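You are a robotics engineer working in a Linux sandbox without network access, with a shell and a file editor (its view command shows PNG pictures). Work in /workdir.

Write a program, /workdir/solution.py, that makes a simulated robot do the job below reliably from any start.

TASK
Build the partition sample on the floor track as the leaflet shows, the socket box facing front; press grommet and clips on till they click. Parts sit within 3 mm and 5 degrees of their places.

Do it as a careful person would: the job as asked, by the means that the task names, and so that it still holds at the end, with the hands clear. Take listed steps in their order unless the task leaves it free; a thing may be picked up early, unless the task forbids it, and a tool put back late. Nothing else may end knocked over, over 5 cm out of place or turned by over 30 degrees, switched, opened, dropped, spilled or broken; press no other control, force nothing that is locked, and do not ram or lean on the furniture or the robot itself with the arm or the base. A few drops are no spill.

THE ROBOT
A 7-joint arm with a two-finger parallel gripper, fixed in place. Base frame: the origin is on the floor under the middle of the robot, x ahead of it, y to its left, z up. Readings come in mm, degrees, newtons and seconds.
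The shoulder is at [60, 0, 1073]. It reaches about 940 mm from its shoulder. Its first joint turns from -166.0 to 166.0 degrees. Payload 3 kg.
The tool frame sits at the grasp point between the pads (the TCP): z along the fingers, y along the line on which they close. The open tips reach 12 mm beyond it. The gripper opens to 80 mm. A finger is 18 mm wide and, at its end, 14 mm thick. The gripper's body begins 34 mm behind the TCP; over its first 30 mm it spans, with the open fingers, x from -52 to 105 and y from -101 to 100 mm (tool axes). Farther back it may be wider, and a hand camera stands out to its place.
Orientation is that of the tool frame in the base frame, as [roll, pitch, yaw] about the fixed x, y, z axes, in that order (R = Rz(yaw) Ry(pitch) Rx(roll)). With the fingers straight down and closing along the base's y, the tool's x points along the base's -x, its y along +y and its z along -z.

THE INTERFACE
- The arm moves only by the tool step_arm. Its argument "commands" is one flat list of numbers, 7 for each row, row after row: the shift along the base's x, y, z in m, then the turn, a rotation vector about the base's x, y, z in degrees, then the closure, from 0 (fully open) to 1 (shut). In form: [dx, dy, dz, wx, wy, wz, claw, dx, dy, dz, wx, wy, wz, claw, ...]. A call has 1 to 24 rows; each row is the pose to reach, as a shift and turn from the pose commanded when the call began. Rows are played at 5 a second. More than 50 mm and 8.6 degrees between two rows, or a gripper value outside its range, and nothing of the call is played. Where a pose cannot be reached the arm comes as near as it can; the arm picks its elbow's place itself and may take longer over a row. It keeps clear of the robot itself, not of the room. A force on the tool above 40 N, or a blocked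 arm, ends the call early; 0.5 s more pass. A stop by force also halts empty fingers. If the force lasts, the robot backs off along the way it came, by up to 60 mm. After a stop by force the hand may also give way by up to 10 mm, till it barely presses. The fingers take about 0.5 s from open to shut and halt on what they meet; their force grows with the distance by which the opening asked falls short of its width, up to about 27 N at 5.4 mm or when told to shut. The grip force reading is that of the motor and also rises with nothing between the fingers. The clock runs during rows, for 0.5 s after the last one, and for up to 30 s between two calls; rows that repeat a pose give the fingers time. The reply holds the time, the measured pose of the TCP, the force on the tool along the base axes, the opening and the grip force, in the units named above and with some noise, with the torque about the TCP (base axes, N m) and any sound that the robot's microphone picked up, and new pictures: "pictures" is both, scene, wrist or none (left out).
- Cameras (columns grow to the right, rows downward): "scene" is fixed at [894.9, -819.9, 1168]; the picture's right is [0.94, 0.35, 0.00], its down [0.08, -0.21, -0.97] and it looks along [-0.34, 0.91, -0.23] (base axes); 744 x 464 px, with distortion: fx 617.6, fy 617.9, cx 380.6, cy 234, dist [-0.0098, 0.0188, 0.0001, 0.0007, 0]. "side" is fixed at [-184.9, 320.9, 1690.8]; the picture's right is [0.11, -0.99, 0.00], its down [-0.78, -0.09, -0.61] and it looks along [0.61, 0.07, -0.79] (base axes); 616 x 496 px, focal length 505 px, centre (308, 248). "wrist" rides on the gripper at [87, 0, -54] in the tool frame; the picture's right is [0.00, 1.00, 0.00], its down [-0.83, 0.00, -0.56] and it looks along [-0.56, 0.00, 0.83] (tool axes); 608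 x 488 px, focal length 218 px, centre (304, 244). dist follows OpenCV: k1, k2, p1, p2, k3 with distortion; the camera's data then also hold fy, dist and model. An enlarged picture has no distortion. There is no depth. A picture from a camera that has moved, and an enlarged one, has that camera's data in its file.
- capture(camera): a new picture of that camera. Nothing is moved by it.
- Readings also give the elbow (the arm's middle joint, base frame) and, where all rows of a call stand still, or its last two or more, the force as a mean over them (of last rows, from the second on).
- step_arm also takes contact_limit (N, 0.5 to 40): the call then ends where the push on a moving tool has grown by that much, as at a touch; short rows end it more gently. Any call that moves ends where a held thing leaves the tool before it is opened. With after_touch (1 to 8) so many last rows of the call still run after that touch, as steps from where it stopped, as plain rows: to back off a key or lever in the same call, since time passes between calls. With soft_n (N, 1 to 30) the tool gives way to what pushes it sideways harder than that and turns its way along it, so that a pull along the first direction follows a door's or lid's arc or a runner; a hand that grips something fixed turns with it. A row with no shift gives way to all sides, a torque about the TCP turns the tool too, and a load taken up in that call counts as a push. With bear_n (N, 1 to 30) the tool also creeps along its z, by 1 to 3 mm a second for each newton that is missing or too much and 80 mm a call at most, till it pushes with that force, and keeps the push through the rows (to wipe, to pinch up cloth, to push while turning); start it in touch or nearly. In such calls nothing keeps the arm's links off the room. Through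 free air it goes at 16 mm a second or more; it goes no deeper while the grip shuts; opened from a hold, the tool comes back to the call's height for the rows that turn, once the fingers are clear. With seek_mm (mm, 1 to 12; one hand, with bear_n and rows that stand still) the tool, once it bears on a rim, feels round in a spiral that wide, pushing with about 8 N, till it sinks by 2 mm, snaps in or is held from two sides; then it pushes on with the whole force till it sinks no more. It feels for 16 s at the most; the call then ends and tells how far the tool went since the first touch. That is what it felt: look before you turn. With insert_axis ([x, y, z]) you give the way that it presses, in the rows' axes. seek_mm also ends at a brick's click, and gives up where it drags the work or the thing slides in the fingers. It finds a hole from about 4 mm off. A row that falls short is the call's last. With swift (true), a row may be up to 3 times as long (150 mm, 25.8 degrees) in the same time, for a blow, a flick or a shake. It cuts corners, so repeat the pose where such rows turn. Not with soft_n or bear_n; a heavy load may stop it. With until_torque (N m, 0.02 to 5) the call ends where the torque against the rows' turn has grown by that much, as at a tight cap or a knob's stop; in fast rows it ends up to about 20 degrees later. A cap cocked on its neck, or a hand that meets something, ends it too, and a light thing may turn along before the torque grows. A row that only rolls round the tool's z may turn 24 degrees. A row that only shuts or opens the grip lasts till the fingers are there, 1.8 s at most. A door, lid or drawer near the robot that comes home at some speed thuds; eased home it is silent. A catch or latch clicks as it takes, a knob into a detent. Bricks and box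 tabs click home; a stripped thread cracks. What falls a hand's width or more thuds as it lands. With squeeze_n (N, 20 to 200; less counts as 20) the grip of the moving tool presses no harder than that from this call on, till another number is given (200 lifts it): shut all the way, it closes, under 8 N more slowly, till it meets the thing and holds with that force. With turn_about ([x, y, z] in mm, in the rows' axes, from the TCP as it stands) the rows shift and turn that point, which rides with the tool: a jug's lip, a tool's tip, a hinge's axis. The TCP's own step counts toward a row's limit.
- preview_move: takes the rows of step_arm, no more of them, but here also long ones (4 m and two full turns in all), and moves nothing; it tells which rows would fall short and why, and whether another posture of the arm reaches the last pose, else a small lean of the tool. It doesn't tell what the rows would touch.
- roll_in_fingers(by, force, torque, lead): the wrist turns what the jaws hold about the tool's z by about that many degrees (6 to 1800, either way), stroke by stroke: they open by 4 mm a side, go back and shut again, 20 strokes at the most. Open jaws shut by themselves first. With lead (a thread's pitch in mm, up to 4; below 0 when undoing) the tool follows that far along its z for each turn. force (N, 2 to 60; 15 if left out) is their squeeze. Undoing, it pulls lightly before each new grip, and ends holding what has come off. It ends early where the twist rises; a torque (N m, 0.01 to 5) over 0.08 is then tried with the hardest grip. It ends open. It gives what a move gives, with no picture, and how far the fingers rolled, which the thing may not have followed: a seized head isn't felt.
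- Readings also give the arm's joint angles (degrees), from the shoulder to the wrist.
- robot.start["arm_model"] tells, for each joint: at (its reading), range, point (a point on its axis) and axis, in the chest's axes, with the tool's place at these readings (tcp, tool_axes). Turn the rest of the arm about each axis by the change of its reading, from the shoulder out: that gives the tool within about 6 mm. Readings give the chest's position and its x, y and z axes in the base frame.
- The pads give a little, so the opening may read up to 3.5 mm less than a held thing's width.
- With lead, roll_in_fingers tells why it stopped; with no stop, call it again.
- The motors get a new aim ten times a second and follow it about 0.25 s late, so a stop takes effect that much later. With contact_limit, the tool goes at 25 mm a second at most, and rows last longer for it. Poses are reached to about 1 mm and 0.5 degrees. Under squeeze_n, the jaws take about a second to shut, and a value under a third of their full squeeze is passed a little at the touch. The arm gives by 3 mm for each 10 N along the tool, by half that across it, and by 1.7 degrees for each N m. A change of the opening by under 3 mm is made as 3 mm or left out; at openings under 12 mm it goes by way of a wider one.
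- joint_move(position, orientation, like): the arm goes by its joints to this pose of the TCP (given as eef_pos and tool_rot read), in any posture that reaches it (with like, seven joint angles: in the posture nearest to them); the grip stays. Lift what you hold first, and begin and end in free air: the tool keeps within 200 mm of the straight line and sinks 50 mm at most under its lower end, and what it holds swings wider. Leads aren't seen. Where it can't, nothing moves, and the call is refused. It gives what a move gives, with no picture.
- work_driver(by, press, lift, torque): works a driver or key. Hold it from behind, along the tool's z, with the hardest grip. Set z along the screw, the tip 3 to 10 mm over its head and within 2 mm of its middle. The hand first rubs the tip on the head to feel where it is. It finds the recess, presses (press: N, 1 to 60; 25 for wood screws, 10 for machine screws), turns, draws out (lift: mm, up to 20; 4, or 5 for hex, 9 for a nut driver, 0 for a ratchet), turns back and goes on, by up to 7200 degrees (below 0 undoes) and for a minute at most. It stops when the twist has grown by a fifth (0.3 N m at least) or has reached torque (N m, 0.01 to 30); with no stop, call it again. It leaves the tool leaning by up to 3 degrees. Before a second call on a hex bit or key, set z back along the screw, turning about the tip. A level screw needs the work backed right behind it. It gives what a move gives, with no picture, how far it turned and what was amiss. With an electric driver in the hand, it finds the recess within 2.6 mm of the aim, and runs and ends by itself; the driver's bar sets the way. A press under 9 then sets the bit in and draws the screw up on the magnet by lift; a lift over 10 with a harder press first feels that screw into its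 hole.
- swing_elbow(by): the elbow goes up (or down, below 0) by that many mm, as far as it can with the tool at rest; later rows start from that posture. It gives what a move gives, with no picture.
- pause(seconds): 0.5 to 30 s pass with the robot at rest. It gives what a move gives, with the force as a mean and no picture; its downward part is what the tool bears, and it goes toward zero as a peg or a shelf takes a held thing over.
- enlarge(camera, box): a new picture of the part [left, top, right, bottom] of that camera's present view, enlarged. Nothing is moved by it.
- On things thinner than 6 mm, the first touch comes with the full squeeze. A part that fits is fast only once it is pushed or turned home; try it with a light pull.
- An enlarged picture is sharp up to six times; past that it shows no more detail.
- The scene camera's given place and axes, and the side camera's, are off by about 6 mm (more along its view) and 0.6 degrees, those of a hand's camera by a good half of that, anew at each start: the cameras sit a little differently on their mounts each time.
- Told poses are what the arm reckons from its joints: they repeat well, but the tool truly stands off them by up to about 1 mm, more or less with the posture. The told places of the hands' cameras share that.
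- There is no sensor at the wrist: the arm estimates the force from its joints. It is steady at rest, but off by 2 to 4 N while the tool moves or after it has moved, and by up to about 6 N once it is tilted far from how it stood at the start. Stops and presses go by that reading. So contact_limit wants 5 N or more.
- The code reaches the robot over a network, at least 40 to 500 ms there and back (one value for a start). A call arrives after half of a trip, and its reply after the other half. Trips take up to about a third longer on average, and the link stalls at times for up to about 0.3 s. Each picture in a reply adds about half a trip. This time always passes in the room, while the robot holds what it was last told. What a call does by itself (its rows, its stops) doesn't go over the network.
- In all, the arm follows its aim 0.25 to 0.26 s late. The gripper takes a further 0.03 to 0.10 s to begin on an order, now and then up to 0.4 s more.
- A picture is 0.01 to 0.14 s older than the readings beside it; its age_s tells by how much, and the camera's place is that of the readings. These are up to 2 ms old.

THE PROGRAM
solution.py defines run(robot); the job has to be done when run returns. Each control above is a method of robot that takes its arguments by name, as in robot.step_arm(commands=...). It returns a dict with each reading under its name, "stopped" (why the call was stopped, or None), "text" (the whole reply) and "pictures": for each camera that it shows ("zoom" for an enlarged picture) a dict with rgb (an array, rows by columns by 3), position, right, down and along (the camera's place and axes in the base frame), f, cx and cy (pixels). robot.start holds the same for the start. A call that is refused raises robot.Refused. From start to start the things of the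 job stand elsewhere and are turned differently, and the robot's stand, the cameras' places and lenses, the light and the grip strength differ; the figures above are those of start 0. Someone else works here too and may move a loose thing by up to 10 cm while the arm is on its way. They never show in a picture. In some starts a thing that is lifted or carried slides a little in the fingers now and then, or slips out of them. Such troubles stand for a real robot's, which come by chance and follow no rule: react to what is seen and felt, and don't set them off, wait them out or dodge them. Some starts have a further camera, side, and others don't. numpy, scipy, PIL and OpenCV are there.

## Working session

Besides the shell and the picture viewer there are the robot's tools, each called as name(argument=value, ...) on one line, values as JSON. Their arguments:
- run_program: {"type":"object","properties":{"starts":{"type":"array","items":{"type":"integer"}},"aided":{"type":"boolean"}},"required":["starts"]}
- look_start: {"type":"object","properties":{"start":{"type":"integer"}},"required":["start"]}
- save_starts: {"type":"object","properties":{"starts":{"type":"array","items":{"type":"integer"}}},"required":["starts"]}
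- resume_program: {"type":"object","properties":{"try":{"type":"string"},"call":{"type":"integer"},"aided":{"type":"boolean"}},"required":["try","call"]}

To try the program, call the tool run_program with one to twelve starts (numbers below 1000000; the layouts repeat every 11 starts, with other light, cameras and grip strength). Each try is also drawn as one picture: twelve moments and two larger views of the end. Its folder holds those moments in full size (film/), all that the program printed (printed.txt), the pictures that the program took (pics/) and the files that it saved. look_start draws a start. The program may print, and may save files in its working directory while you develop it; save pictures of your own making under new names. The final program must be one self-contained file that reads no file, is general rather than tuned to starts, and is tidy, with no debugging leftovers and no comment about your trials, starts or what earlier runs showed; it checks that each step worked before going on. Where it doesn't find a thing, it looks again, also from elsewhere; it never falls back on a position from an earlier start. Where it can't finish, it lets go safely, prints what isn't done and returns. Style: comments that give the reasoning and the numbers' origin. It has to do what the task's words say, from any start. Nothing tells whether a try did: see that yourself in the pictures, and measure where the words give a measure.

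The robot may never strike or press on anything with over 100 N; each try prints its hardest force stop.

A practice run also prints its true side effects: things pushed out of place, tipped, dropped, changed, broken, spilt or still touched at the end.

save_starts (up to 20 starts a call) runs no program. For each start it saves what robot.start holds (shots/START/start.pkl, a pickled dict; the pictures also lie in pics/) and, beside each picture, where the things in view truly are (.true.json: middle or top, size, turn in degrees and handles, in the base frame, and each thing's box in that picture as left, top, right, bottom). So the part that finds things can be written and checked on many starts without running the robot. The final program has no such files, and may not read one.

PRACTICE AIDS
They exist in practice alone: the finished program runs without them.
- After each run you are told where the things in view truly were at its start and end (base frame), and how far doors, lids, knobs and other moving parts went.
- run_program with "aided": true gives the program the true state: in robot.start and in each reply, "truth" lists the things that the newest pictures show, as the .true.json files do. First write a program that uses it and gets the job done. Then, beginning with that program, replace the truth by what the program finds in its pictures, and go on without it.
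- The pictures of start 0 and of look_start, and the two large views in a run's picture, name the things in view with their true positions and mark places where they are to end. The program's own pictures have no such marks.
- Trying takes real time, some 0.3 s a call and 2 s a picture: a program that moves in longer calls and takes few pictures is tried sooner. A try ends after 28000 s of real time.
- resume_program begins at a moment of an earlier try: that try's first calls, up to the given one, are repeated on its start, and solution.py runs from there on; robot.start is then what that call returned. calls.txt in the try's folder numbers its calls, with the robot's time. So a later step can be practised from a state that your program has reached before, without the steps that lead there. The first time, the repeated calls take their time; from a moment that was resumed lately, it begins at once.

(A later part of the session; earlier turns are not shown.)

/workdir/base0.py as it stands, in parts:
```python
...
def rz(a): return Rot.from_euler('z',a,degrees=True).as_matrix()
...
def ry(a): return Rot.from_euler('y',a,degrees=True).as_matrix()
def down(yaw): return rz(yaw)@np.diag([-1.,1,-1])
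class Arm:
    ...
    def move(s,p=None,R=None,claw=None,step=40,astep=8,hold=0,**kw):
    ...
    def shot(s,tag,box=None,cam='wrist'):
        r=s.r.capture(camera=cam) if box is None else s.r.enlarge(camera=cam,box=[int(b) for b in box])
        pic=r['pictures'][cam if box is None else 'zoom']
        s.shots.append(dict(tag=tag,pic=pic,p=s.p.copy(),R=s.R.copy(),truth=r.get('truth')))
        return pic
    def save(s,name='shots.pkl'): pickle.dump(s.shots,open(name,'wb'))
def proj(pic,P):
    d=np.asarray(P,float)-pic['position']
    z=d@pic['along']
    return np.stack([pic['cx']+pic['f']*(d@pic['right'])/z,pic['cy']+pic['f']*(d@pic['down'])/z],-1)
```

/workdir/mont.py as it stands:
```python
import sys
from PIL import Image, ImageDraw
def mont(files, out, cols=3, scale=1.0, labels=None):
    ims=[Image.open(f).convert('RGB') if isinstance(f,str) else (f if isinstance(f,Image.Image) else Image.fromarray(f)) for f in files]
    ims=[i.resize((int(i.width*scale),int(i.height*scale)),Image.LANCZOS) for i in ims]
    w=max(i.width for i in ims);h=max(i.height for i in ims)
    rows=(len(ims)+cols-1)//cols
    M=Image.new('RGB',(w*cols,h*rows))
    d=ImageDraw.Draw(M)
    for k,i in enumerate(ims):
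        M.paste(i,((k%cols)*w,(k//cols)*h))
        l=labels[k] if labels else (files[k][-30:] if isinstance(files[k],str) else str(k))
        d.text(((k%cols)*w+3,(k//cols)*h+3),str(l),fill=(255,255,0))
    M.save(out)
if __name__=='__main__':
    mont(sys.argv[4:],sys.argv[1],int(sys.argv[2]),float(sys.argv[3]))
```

run_program(starts=[0], aided=true)

```text
start 0: the program ran to its end; ended at 6 s after 5 calls; force stops 0; side effects: none; picture: runs/003_start0/film.png
truly, at the start (base frame, mm): steel stud middle [417.0, 690.0, 805.0], turned 171.0 degrees; steel stud middle [304.0, 725.0, 805.0], turned -120.0 degrees; steel stud middle [109.0, 526.0, 805.0], turned -143.0 degrees; wool slab middle [785.0, 283.0, 793.0], turned -178.0 degrees; blue socket box middle [700.0, 51.0, 782.0], turned 100.0 degrees; head track middle [248.0, 383.0, 757.0], turned -51.0 degrees; white conduit middle [598.0, 173.0, 793.0], turned -135.0 degrees; green plasterboard middle [186.0, 646.0, 815.0], turned -45.0 degrees; pink plasterboard middle [231.0, 691.0, 815.0], turned -45.0 degrees; black grommet middle [476.0, 179.0, 748.0], turned 158.0 degrees; orange clip middle [380.0, 161.0, 751.0], turned -118.0 degrees; orange clip middle [580.0, 382.0, 751.0], turned 36.0 degrees
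truly, at the end (base frame, mm): steel stud middle [417.0, 690.0, 805.0], turned 171.0 degrees; steel stud middle [304.0, 725.0, 805.0], turned -120.0 degrees; steel stud middle [109.0, 526.0, 805.0], turned -143.0 degrees; wool slab middle [785.0, 283.0, 793.0], turned -178.0 degrees; blue socket box middle [700.0, 51.0, 782.0], turned 100.0 degrees; head track middle [248.0, 383.0, 757.0], turned -51.0 degrees; white conduit middle [598.0, 173.0, 793.0], turned -135.0 degrees; green plasterboard middle [186.0, 646.0, 815.0], turned -45.0 degrees; pink plasterboard middle [231.0, 691.0, 815.0], turned -45.0 degrees; black grommet middle [476.0, 179.0, 748.0], turned 158.0 degrees; orange clip middle [380.0, 161.0, 751.0], turned -118.0 degrees; orange clip middle [580.0, 382.0, 751.0], turned 36.0 degrees; leaflet middle [679.0, 575.0, 873.0], turned -41.0 degrees
time_s: 1.0
eef_pos: [485.0, -56.3, 1080.7]
tool_rot: [180.0, 0.0, 180.0]
wrist_force: [-2.0, -0.5, -1.7]
ft_torque: [0.19, -0.21, -0.26]
width: 79.9
grasp_force: 0.0
joint angles: [-6.0, -21.0, -1.4, 139.4, -0.6, 61.6, -7.1]
elbow: [24.0, 2.0, 1398.0]
joints allow a turn about the tool's z of: [170.0, -250.0]
chest position: [-0.1, 0.0, 1073.0]
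chest axes: [[1.0, 0.0, 0.0], [0.0, 1.0, 0.0], [0.0, 0.0, 1.0]]
time_s: 5.2
eef_pos: [538.8, 437.3, 1050.3]
tool_rot: [-179.6, -20.0, -135.2]
wrist_force: [-0.2, -0.8, 0.5]
ft_torque: [-0.02, -0.13, -0.1]
width: 79.9
grasp_force: 0.1
joint angles: [29.3, 35.1, 19.7, 70.4, -10.6, 96.3, 3.5]
elbow: [259.9, 144.0, 1286.9]
joints allow a turn about the tool's z of: [120.0, -230.0]
chest position: [-0.1, -0.1, 1073.0]
chest axes: [[1.0, 0.0, 0.0], [0.0, 1.0, 0.0001], [0.0, -0.0001, 1.0]]
```

```bash
cd /workdir; ls runs/003_start0 runs/003_start0/pics; python3 mont.py v/a.png 2 1 runs/003_start0/pics/00[1-9]*.png
```

```text
runs/003_start0:
calls.txt
film
film.png
pics
printed.txt
shots.pkl
solution.py

runs/003_start0/pics:
000_scene.json
000_scene.png
000_side.json
000_side.png
000_wrist.json
000_wrist.png
005_wrist.json
005_wrist.png
006_zoom.json
006_zoom.png
```

View /workdir/v/a.png

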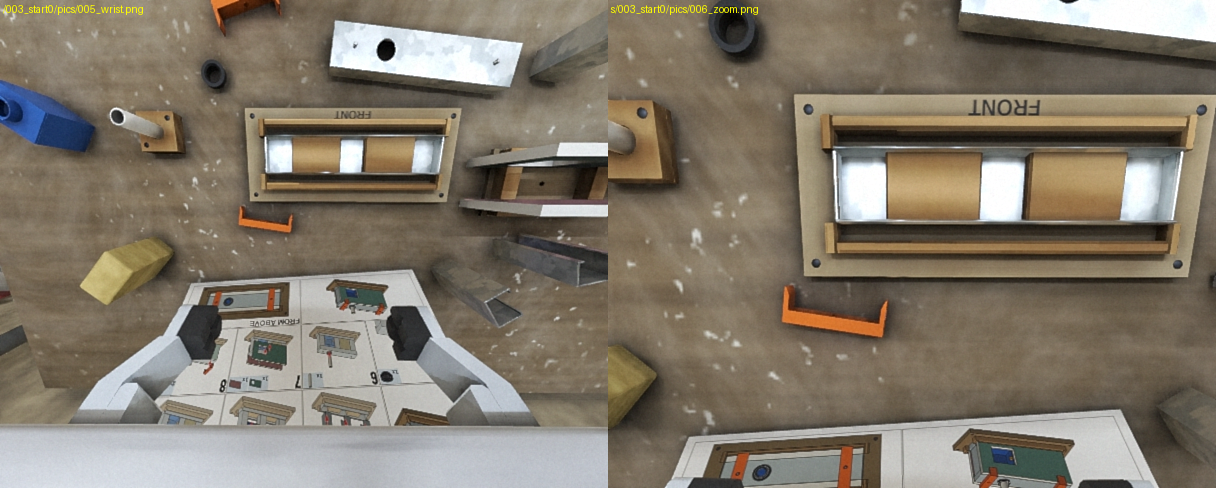

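```bash
cd /workdir; cat >> base0.py <<'EOF'
CAMP=np.array([87.,0,-54]); CAMA=np.array([-.5624,0,.827])
def zoom(a,tag,P,r):
    cam=dict(position=a.p+a.R@CAMP,along=a.R@CAMA,right=a.R@[0,1,0],down=a.R@[-.827,0,-.5624],f=217.6,cx=304,cy=244)
    c=proj(cam,P); d=(np.array(P)-cam['position'])@cam['along']; h=max(217.6*r/d,41); w=h*608/488
    b=[max(0,c[0]-w),max(0,c[1]-h),min(608,c[0]+w),min(488,c[1]+h)]
    return a.shot(tag,b)
def viewpose(P,yaw,tilt,dist,off=0):
    R=down(yaw)@ry(tilt)
    al=R@ry(off)@CAMA
    return np.array(P)-al*dist-R@CAMP,R
EOF
cat base0.py > solution.py; cat >> solution.py <<'EOF'
def run(robot):
    a=Arm(robot)
    B=rz(-45)
    def W(u,v,z): return B@np.array([u,v,z])
    r=a.move([485,-56,1080])
    r=a.move(W(250,450,1080),down(45))
    r=a.move(W(72,700,1020),down(49)@ry(-25))
    pic=a.shot('leaf')
    L=rz(-41)
    for h in (0.66,0.4,0.13):
        for x in (-155,-52,52,155):
            P=np.array([679,575,740])+L@[x,-96+150*h,265*h]
            zoom(a,'leaf',P,48)
    a.save()
EOF
```

```text
(no output)
```

run_program(starts=[0], aided=true)

```text
start 0: the program ran to its end; ended at 8 s after 16 calls; force stops 0; side effects: none; picture: runs/004_start0/film.png
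truly, at the start (base frame, mm): steel stud middle [417.0, 690.0, 805.0], turned 171.0 degrees; steel stud middle [304.0, 725.0, 805.0], turned -120.0 degrees; steel stud middle [109.0, 526.0, 805.0], turned -143.0 degrees; wool slab middle [785.0, 283.0, 793.0], turned -178.0 degrees; blue socket box middle [700.0, 51.0, 782.0], turned 100.0 degrees; head track middle [248.0, 383.0, 757.0], turned -51.0 degrees; white conduit middle [598.0, 173.0, 793.0], turned -135.0 degrees; green plasterboard middle [186.0, 646.0, 815.0], turned -45.0 degrees; pink plasterboard middle [231.0, 691.0, 815.0], turned -45.0 degrees; black grommet middle [476.0, 179.0, 748.0], turned 158.0 degrees; orange clip middle [380.0, 161.0, 751.0], turned -118.0 degrees; orange clip middle [580.0, 382.0, 751.0], turned 36.0 degrees
truly, at the end (base frame, mm): steel stud middle [417.0, 690.0, 805.0], turned 171.0 degrees; steel stud middle [304.0, 725.0, 805.0], turned -120.0 degrees; steel stud middle [109.0, 526.0, 805.0], turned -143.0 degrees; wool slab middle [785.0, 283.0, 793.0], turned -178.0 degrees; blue socket box middle [700.0, 51.0, 782.0], turned 100.0 degrees; head track middle [248.0, 383.0, 757.0], turned -51.0 degrees; white conduit middle [598.0, 173.0, 793.0], turned -135.0 degrees; green plasterboard middle [186.0, 646.0, 815.0], turned -45.0 degrees; pink plasterboard middle [231.0, 691.0, 815.0], turned -45.0 degrees; black grommet middle [476.0, 179.0, 748.0], turned 158.0 degrees; orange clip middle [380.0, 161.0, 751.0], turned -118.0 degrees; orange clip middle [580.0, 382.0, 751.0], turned 36.0 degrees; leaflet middle [679.0, 575.0, 873.0], turned -41.0 degrees
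```

```bash
cd /workdir; python3 - <<'EOF'
import pickle,glob
from mont import mont
d=sorted(glob.glob('runs/*'))[-1]
S=pickle.load(open(d+'/shots.pkl','rb'))
ims=[s['pic']['rgb'][::-1,::-1].copy() for s in S]
mont(ims[1:5]+ims[5:7],'v/a.png',3)
mont(ims[7:],'v/b.png',3)
EOF
```

```text
(no output)
```

View /workdir/v/a.png

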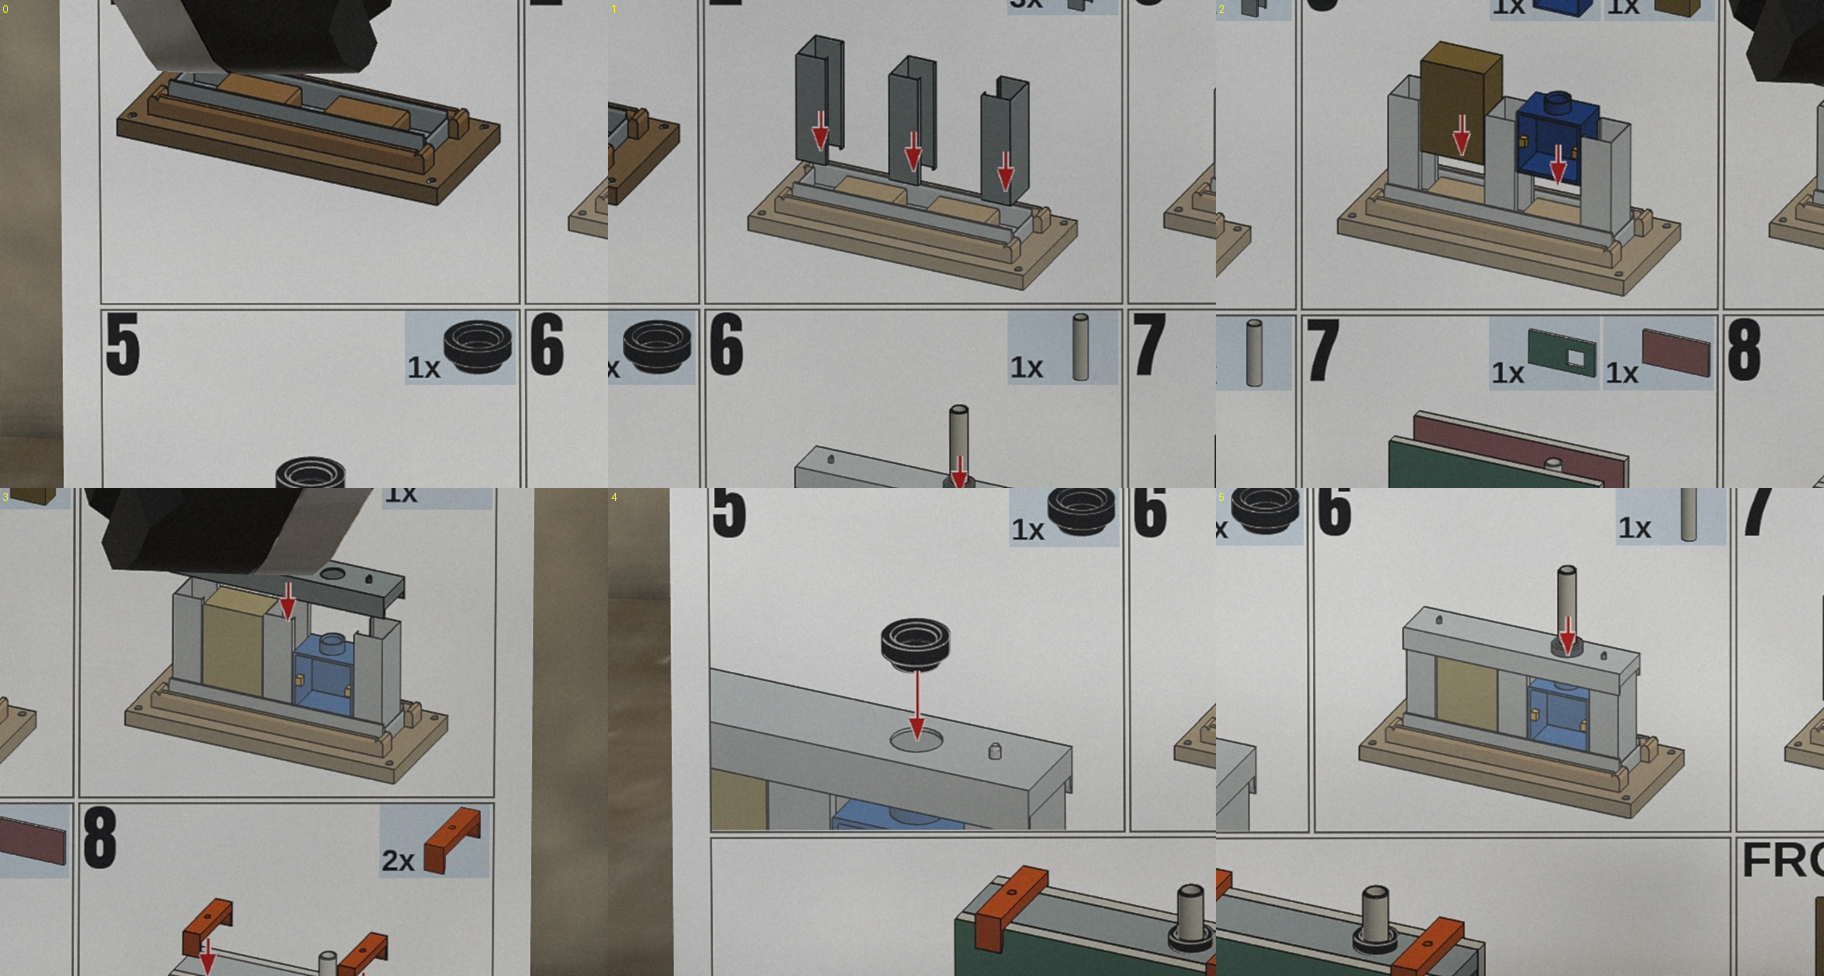

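View /workdir/v/b.png

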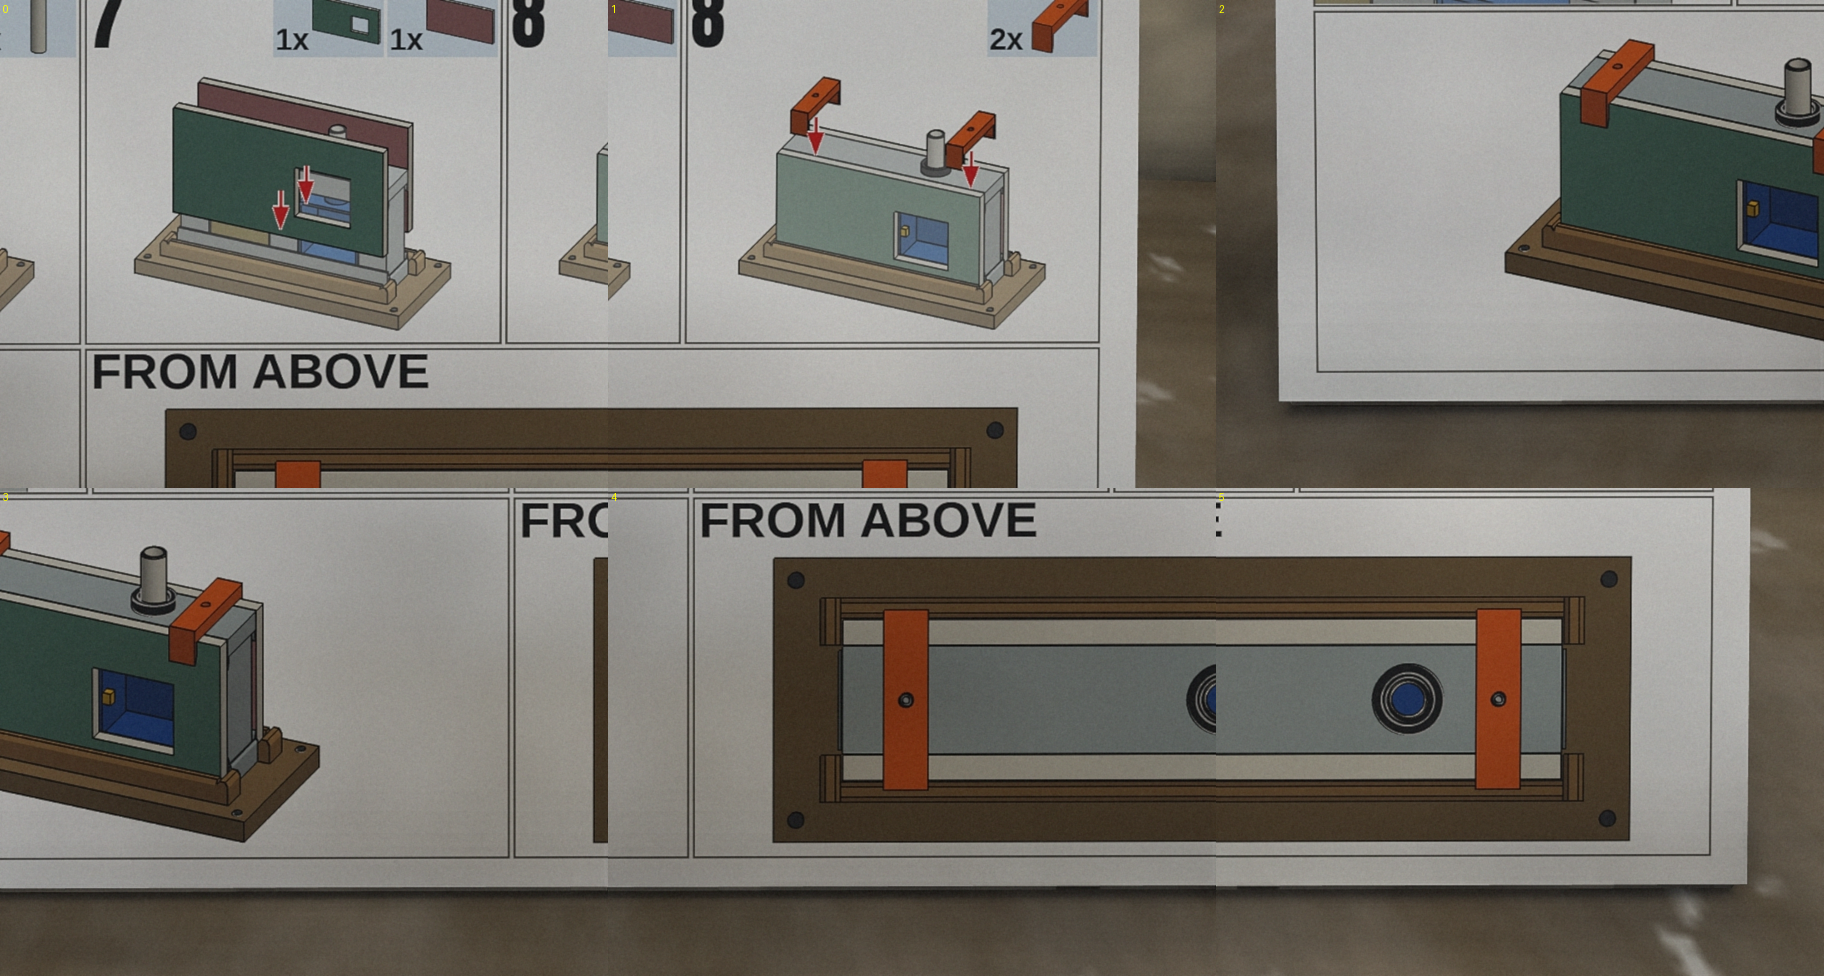

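```bash
cd /workdir; cat base0.py > solution.py; cat >> solution.py <<'EOF'
def run(robot):
    a=Arm(robot)
    B=rz(-45)
    def W(u,v,z): return B@np.array([u,v,z])
    def go(p,R):
        p=np.array(p); 
        r=a.move(p,R,hold=1)
        print(np.round(a.p-p,1), r['joint angles'])
    a.move([485,-56,1080])
    base=W(-25,585,765)
    for yaw,tilt,d in [(45,34,300),(45,0,290),(135,0,300),(135,25,280),(45,-10,330),(-45,25,280),(-45,0,300),(-100,10,300)]:
        go(*viewpose(base,yaw,tilt,d))
        a.shot('base')
        zoom(a,'base',base,130)
        for u in (-100,0,100): zoom(a,'base',base+W(u,0,0),65)
    go([500,250,1020],down(0))
    for tag,P,r,d in [('grommet',[476,179,748],25,200),('clip',[380,161,751],45,200),('conduit',[598,173,785],60,260),('box',[700,51,782],65,260),('wool',[785,283,793],70,290),('head',[248,383,757],120,290),('stud',[109,526,815],80,300),('rack',[208,668,800],130,330)]:
        for yaw,tilt in [(0,25),(90,0),(-80,0)]:
            go(*viewpose(P,yaw,tilt,d))
            zoom(a,tag,P,r)
    a.save()
EOF
```

```text
(no output)
```

run_program(starts=[0])

```text
start 0: the program ran to its end; ended at 127 s after 98 calls; force stops 0; side effects: none; picture: runs/005_start0/film.png
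truly, at the start (base frame, mm): steel stud middle [417.0, 690.0, 805.0], turned 171.0 degrees; steel stud middle [304.0, 725.0, 805.0], turned -120.0 degrees; steel stud middle [109.0, 526.0, 805.0], turned -143.0 degrees; wool slab middle [785.0, 283.0, 793.0], turned -178.0 degrees; blue socket box middle [700.0, 51.0, 782.0], turned 100.0 degrees; head track middle [248.0, 383.0, 757.0], turned -51.0 degrees; white conduit middle [598.0, 173.0, 793.0], turned -135.0 degrees; green plasterboard middle [186.0, 646.0, 815.0], turned -45.0 degrees; pink plasterboard middle [231.0, 691.0, 815.0], turned -45.0 degrees; black grommet middle [476.0, 179.0, 748.0], turned 158.0 degrees; orange clip middle [380.0, 161.0, 751.0], turned -118.0 degrees; orange clip middle [580.0, 382.0, 751.0], turned 36.0 degrees
truly, at the end (base frame, mm): steel stud middle [417.0, 690.0, 805.0], turned 171.0 degrees; steel stud middle [304.0, 725.0, 805.0], turned -120.0 degrees; steel stud middle [109.0, 526.0, 805.0], turned -143.0 degrees; wool slab middle [785.0, 283.0, 793.0], turned -178.0 degrees; blue socket box middle [700.0, 51.0, 782.0], turned 100.0 degrees; head track middle [248.0, 383.0, 757.0], turned -51.0 degrees; white conduit middle [598.0, 173.0, 793.0], turned -135.0 degrees; green plasterboard middle [186.0, 646.0, 815.0], turned -45.0 degrees; pink plasterboard middle [231.0, 691.0, 815.0], turned -45.0 degrees; black grommet middle [476.0, 179.0, 748.0], turned 158.0 degrees; orange clip middle [380.0, 161.0, 751.0], turned -118.0 degrees; orange clip middle [580.0, 382.0, 751.0], turned 36.0 degrees
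[ 0.1 -0.3 -0. ] [30.2, 37.6, 27.2, 81.2, -9.6, 98.4, 13.8]
[ 0.1  0.1 -0.6] [21.2, -2.9, 32.1, 141.3, 2.4, 41.1, 6.3]
[-0.3 -0.3  0.2] [14.9, 8.6, 28.9, 126.7, -5.9, 46.2, -87.3]
[-0.5 -0.1  0.2] [31.3, 13.9, 29.7, 120.3, -36.3, 60.3, -52.4]
[ 0.3 -0.2 -0.2] [30.0, -19.0, 27.1, 158.1, 12.8, 29.6, 1.2]
[ 0.2 -0.   0.2] [20.5, 10.1, 25.0, 126.3, 28.7, 48.2, 70.3]
[-0.1  0.1  0.1] [36.7, 11.4, 24.2, 122.7, -6.5, 47.1, 110.1]
[0.1 0.2 0.2] [124.5, 37.1, -77.2, 120.3, 53.7, 53.5, 118.6]
[ 0.1 -0.2  0. ] [133.3, 13.5, -105.6, 130.2, 15.8, 54.7, 17.9]
[-0.2  0.2  0.1] [144.6, -33.8, -123.8, 123.6, -20.8, 63.0, 35.8]
[-0.2  0.1 -0.2] [118.9, -31.9, -104.9, 144.5, -53.2, 39.5, -32.7]
[0.1 0.1 0.1] [161.3, -11.6, -137.4, 144.9, -17.1, 27.5, 118.6]
[0.1 0.  0.4] [129.0, -20.0, -109.8, 143.5, -11.6, 54.2, 31.0]
[ 0.2 -0.3  0.1] [93.1, -26.8, -82.3, 161.8, -53.3, 33.9, -30.4]
[0.1 0.2 0.2] [76.8, -6.4, -49.3, 162.0, -12.8, 22.8, 119.6]
[-0.2  0.3  0.4] [49.2, 33.4, -41.2, 95.2, 24.6, 85.9, 0.4]
[ 0.1 -0.5  0.4] [45.0, 11.5, -33.6, 126.0, 9.4, 44.4, -84.8]
[-0.1  0.4  0.1] [76.2, 23.1, -55.0, 119.4, 25.0, 49.6, 86.8]
[-0.1 -0.3 -0.7] [25.2, 48.3, -33.5, 67.9, 22.4, 95.8, -7.1]
[ 0.2  0.4 -0. ] [21.7, 25.9, -24.7, 105.3, 13.2, 51.6, -99.3]
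[ 0.3  0.1 -0.2] [54.5, 35.0, -51.2, 104.2, 32.4, 56.8, 69.8]
[-33.7 -54.  -15.5] [21.5, 64.7, -20.2, 29.3, 25.8, 103.7, 38.0]
[-34.  -54.1 -16. ] [20.6, 36.4, -13.1, 82.4, 17.1, 65.4, -63.3]
[-34.1 -54.  -15.8] [56.1, 49.5, -44.8, 74.8, 26.7, 65.8, 117.3]
[-34.2 -54.1 -15.5] [90.5, -18.5, -34.1, 156.6, 9.0, 45.3, 77.0]
[-34.1 -54.9 -15.4] [93.3, -44.8, -52.4, 173.8, -41.5, 41.6, 16.8]
[-31.7 -82.  -15.7] [0.2, -34.3, 76.9, 152.4, 37.6, 44.0, 118.6]
[-31.3 -81.3 -15.6] [31.1, -20.5, 47.7, 143.7, 45.4, 57.1, 44.3]
[-31.7 -81.3 -16.2] [49.9, -34.0, 36.3, 158.8, 35.4, 51.8, -37.6]
[ -29.  -110.6  -16.1] [8.3, -24.1, 81.4, 134.8, 20.9, 49.4, 118.6]
[ -28.9 -111.1  -16.2] [10.6, 14.5, 63.3, 119.4, 16.3, 54.0, 28.3]
[ -28.6 -111.1  -15.2] [7.4, -14.5, 64.0, 135.4, 25.5, 56.6, -71.7]
[ -29.1 -110.6  -16.5] [130.2, 35.5, -56.8, 98.3, 24.4, 59.9, 110.5]
```

```bash
cd /workdir; python3 - <<'EOF'
import pickle,glob
from mont import mont
d='runs/005_start0'
S=pickle.load(open(d+'/shots.pkl','rb'))
ims=[s['pic']['rgb'] for s in S]
ix=[2,3,4,7,17,19]
mont([ims[i] for i in ix],'v/a.png',3,labels=ix)
ix=[40,41,43,44,45,47,49,50,51]
mont([ims[i] for i in ix],'v/b.png',3,labels=ix)
EOF
cat runs/005_start0/calls.txt | tail -45 | cut -c1-200 | head -12
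```

```text
54 37.0 s enlarge
55 42.3 s step_arm
56 42.4 s enlarge
57 45.5 s step_arm
58 45.6 s enlarge
59 48.8 s step_arm
60 48.9 s enlarge
61 54.2 s step_arm
62 54.3 s enlarge
63 57.4 s step_arm
64 57.5 s enlarge
65 60.8 s step_arm
```

View /workdir/v/a.png

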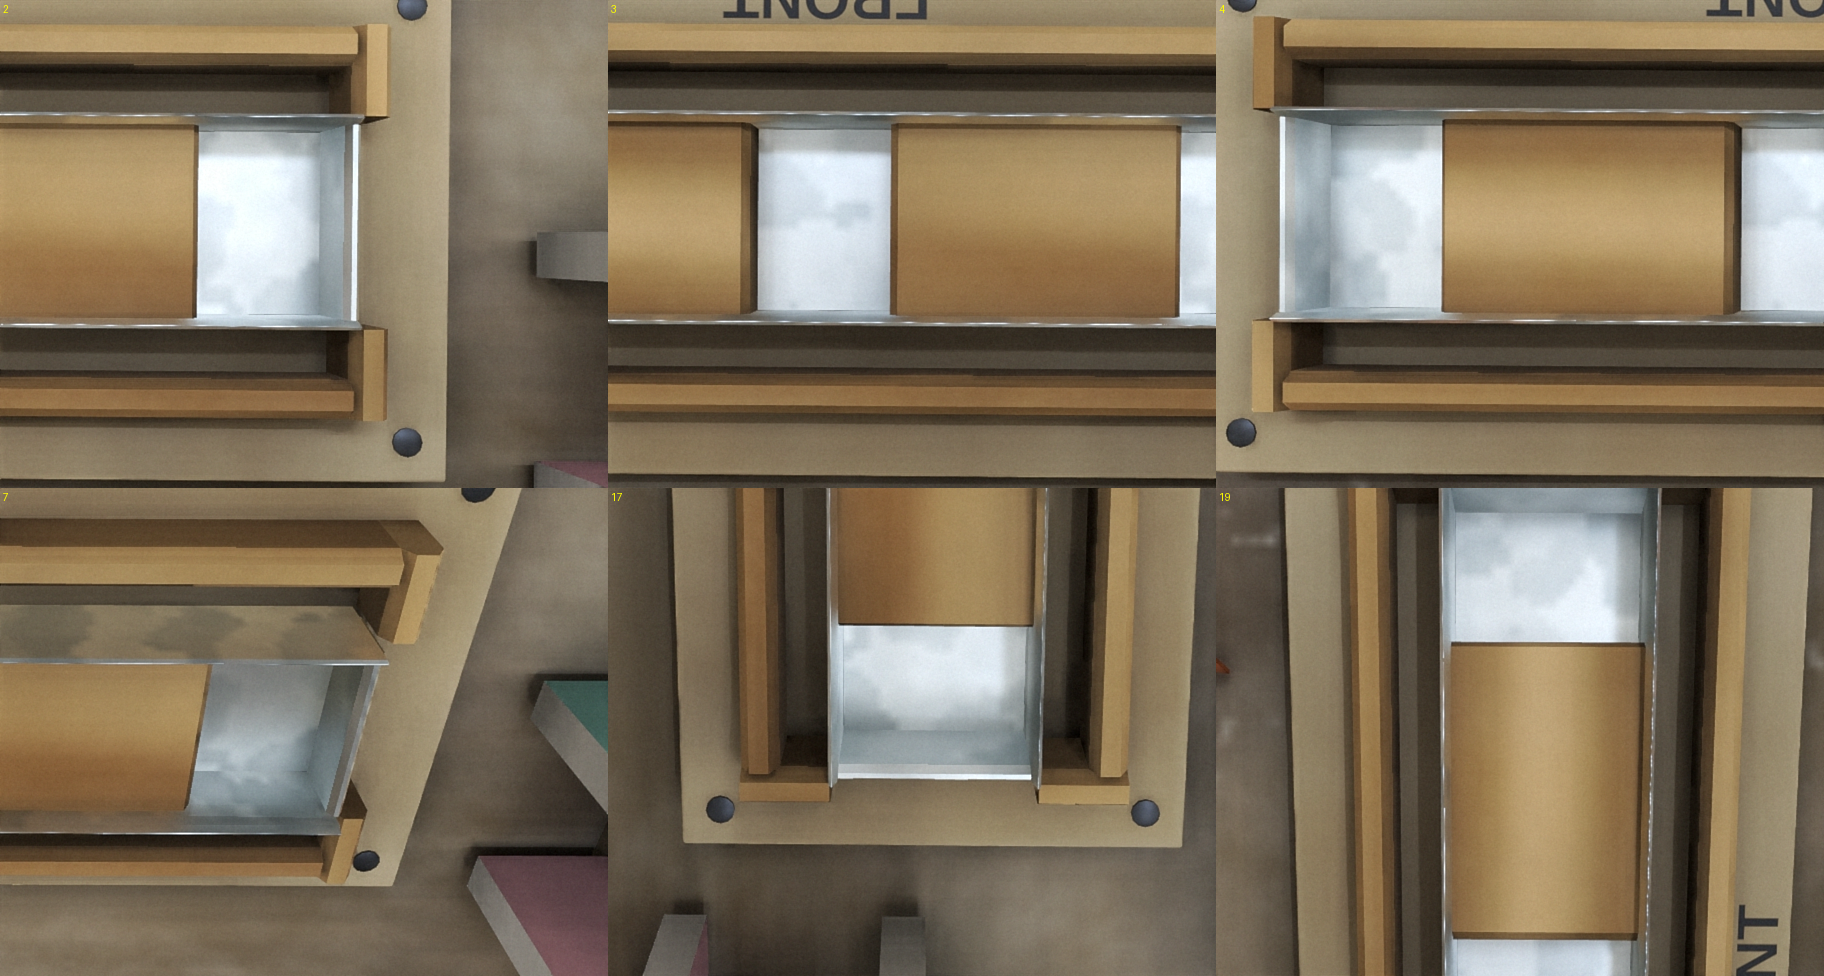

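View /workdir/v/b.png

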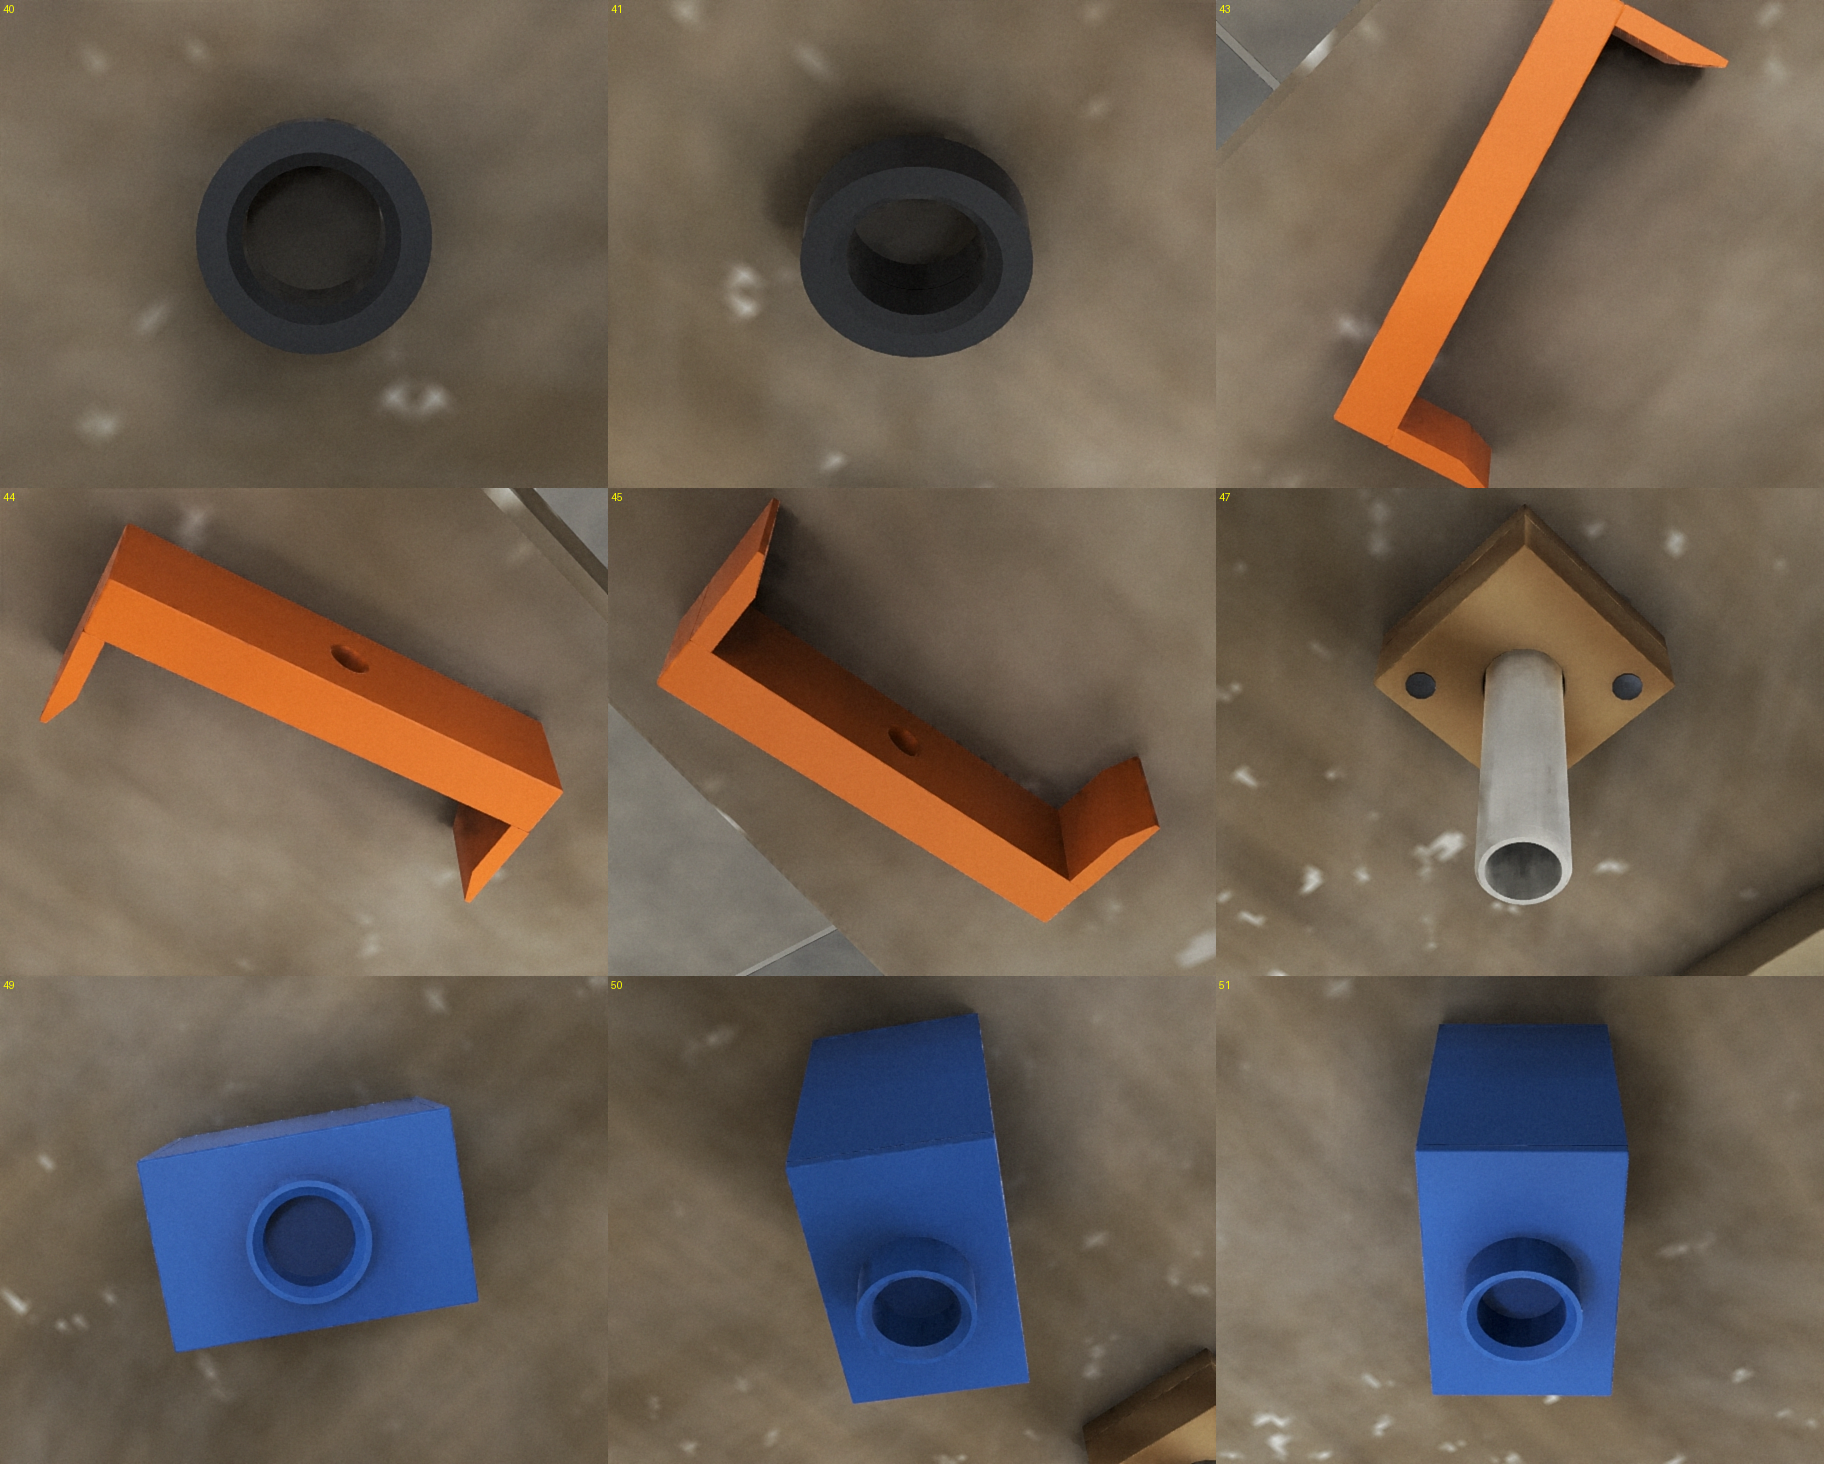

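```bash
cd /workdir; python3 - <<'EOF'
import pickle,glob
from mont import mont
d='runs/005_start0'
S=pickle.load(open(d+'/shots.pkl','rb'))
ims=[s['pic']['rgb'] for s in S]
ix=[53,55,56,58,59,60,61,62,63]
mont([ims[i] for i in ix],'v/b.png',3,0.9,labels=ix)
EOF
```

```text
(no output)
```

View /workdir/v/b.png

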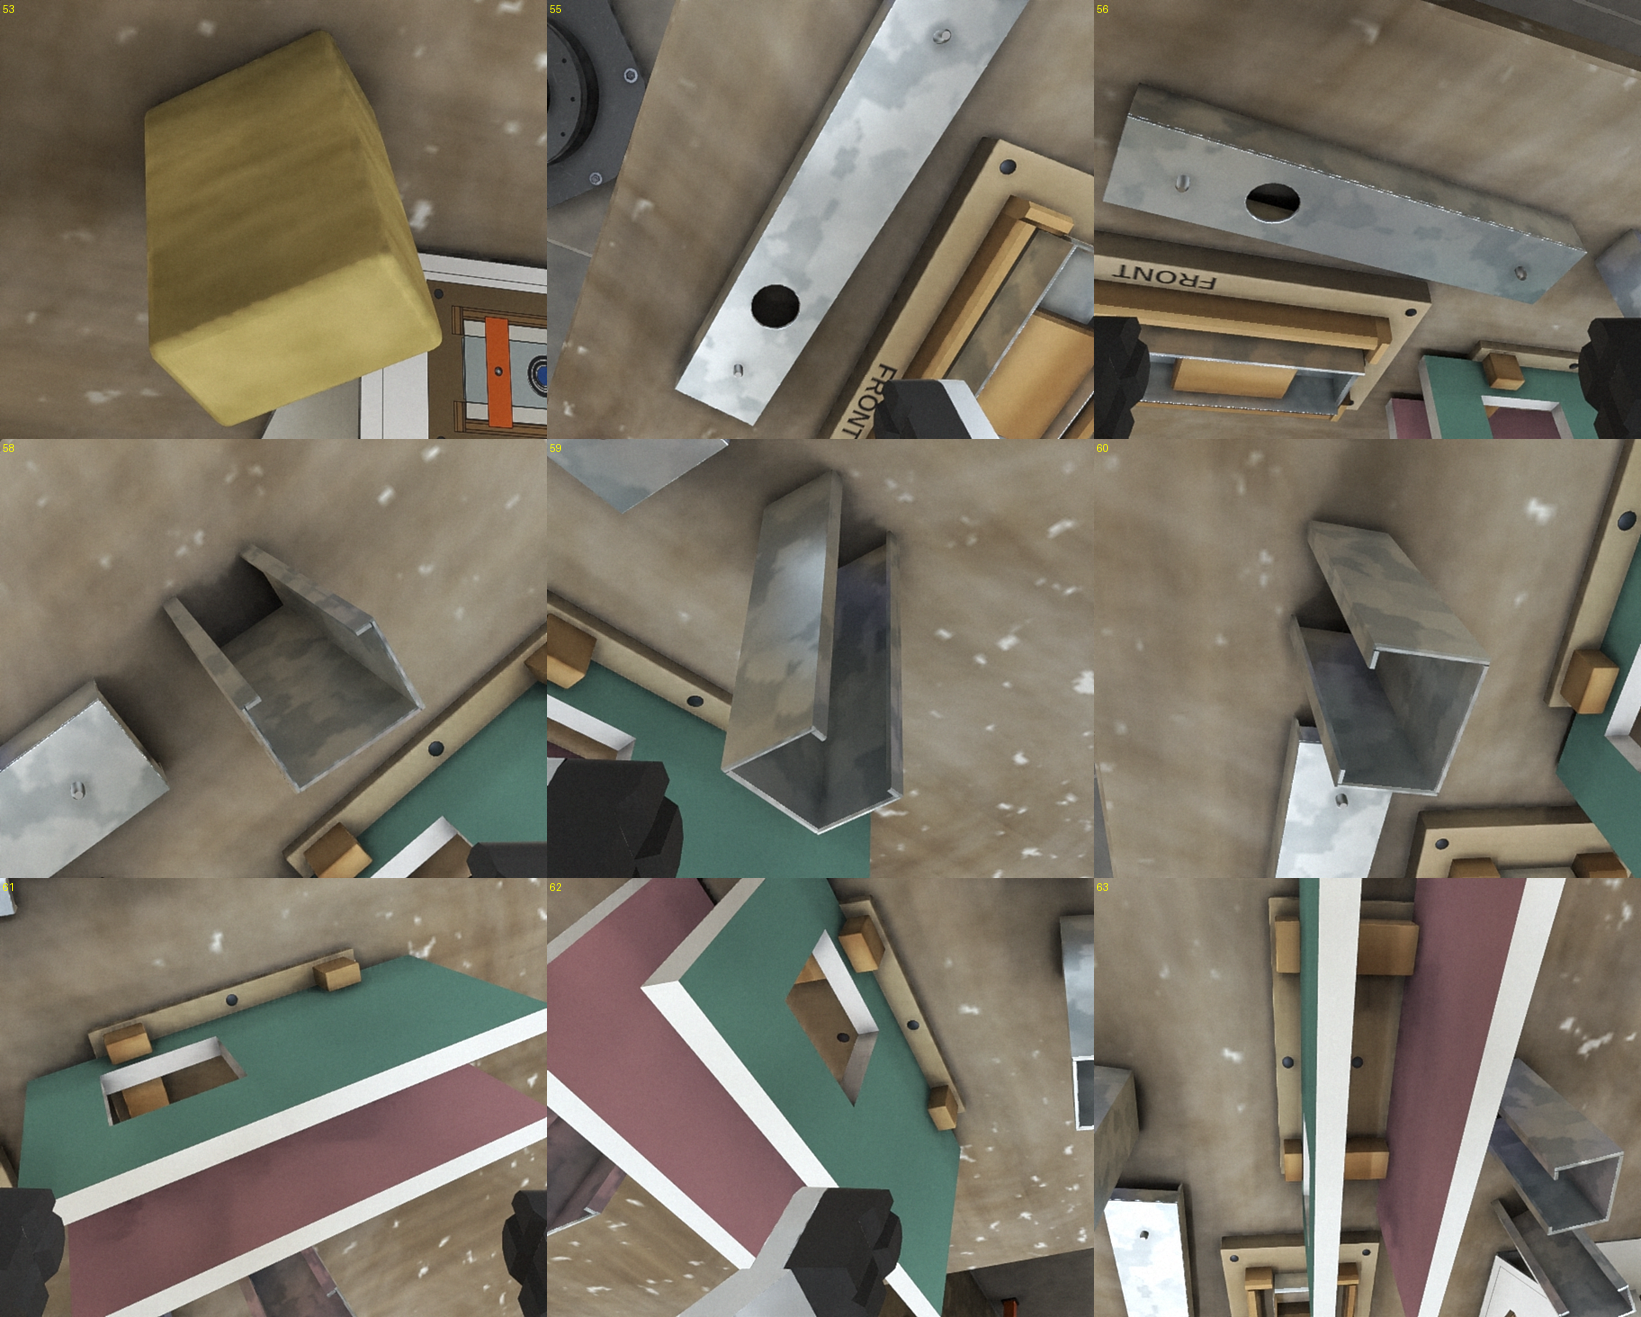

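```bash
cd /workdir; cat base0.py > solution.py; cat >> solution.py <<'EOF'
def run(robot):
    a=Arm(robot)
    sc=robot.start['pictures']['scene']
    P=np.array([600,-250,1130.])
    d=P-sc['position']; az=np.degrees(np.arctan2(d[1],d[0]))
    for yaw,claw in ((az-90,0),(az-180,0),(az-180,1)):
        a.move(P,down(yaw),claw=claw,hold=4)
        print(a.last['joint angles'],a.last['width'])
        c=proj(sc,P+[0,0,80]); a.shot('hand',[c[0]-170,c[1]-110,c[0]+170,c[1]+110],cam='scene')
        c=proj(sc,P+[0,0,20]); a.shot('hand',[c[0]-75,c[1]-47,c[0]+75,c[1]+47],cam='scene')
        a.shot('w')
    for claw in (.9,.75,.5,.25,0):
        a.move(claw=claw,hold=3); print(claw,a.last['width'],a.last['grasp_force'])
    r=robot.preview_move(commands=[.3,.1,-.2,0,0,0,0, .6,.1,-.2,0,0,0,0]); print(r)
    r=robot.joint_move(position=[400,400,1050],orientation=[180,0,45],like=[50,0,0,110,0,70,-180]); print(r['text'])
    r=robot.joint_move(position=[100,600,1050],orientation=[180,0,170],like=[80,0,0,110,0,70,80]); print(r['text'])
    r=robot.step_arm(commands=[0,0,.6/24,0,0,0,0]); print(r['text'])
    r=robot.joint_move(position=[100,780,1050],orientation=[180,0,-90],like=[80,0,0,110,0,70,0]); print(r['text'])
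    r=robot.step_arm(commands=[0,.04,0,0,0,0,0,0,.08,0,0,0,0,0]); print({k:v for k,v in r.items() if k!='text'}, r['text'])
    a.save()
EOF
```

```text
(no output)
```

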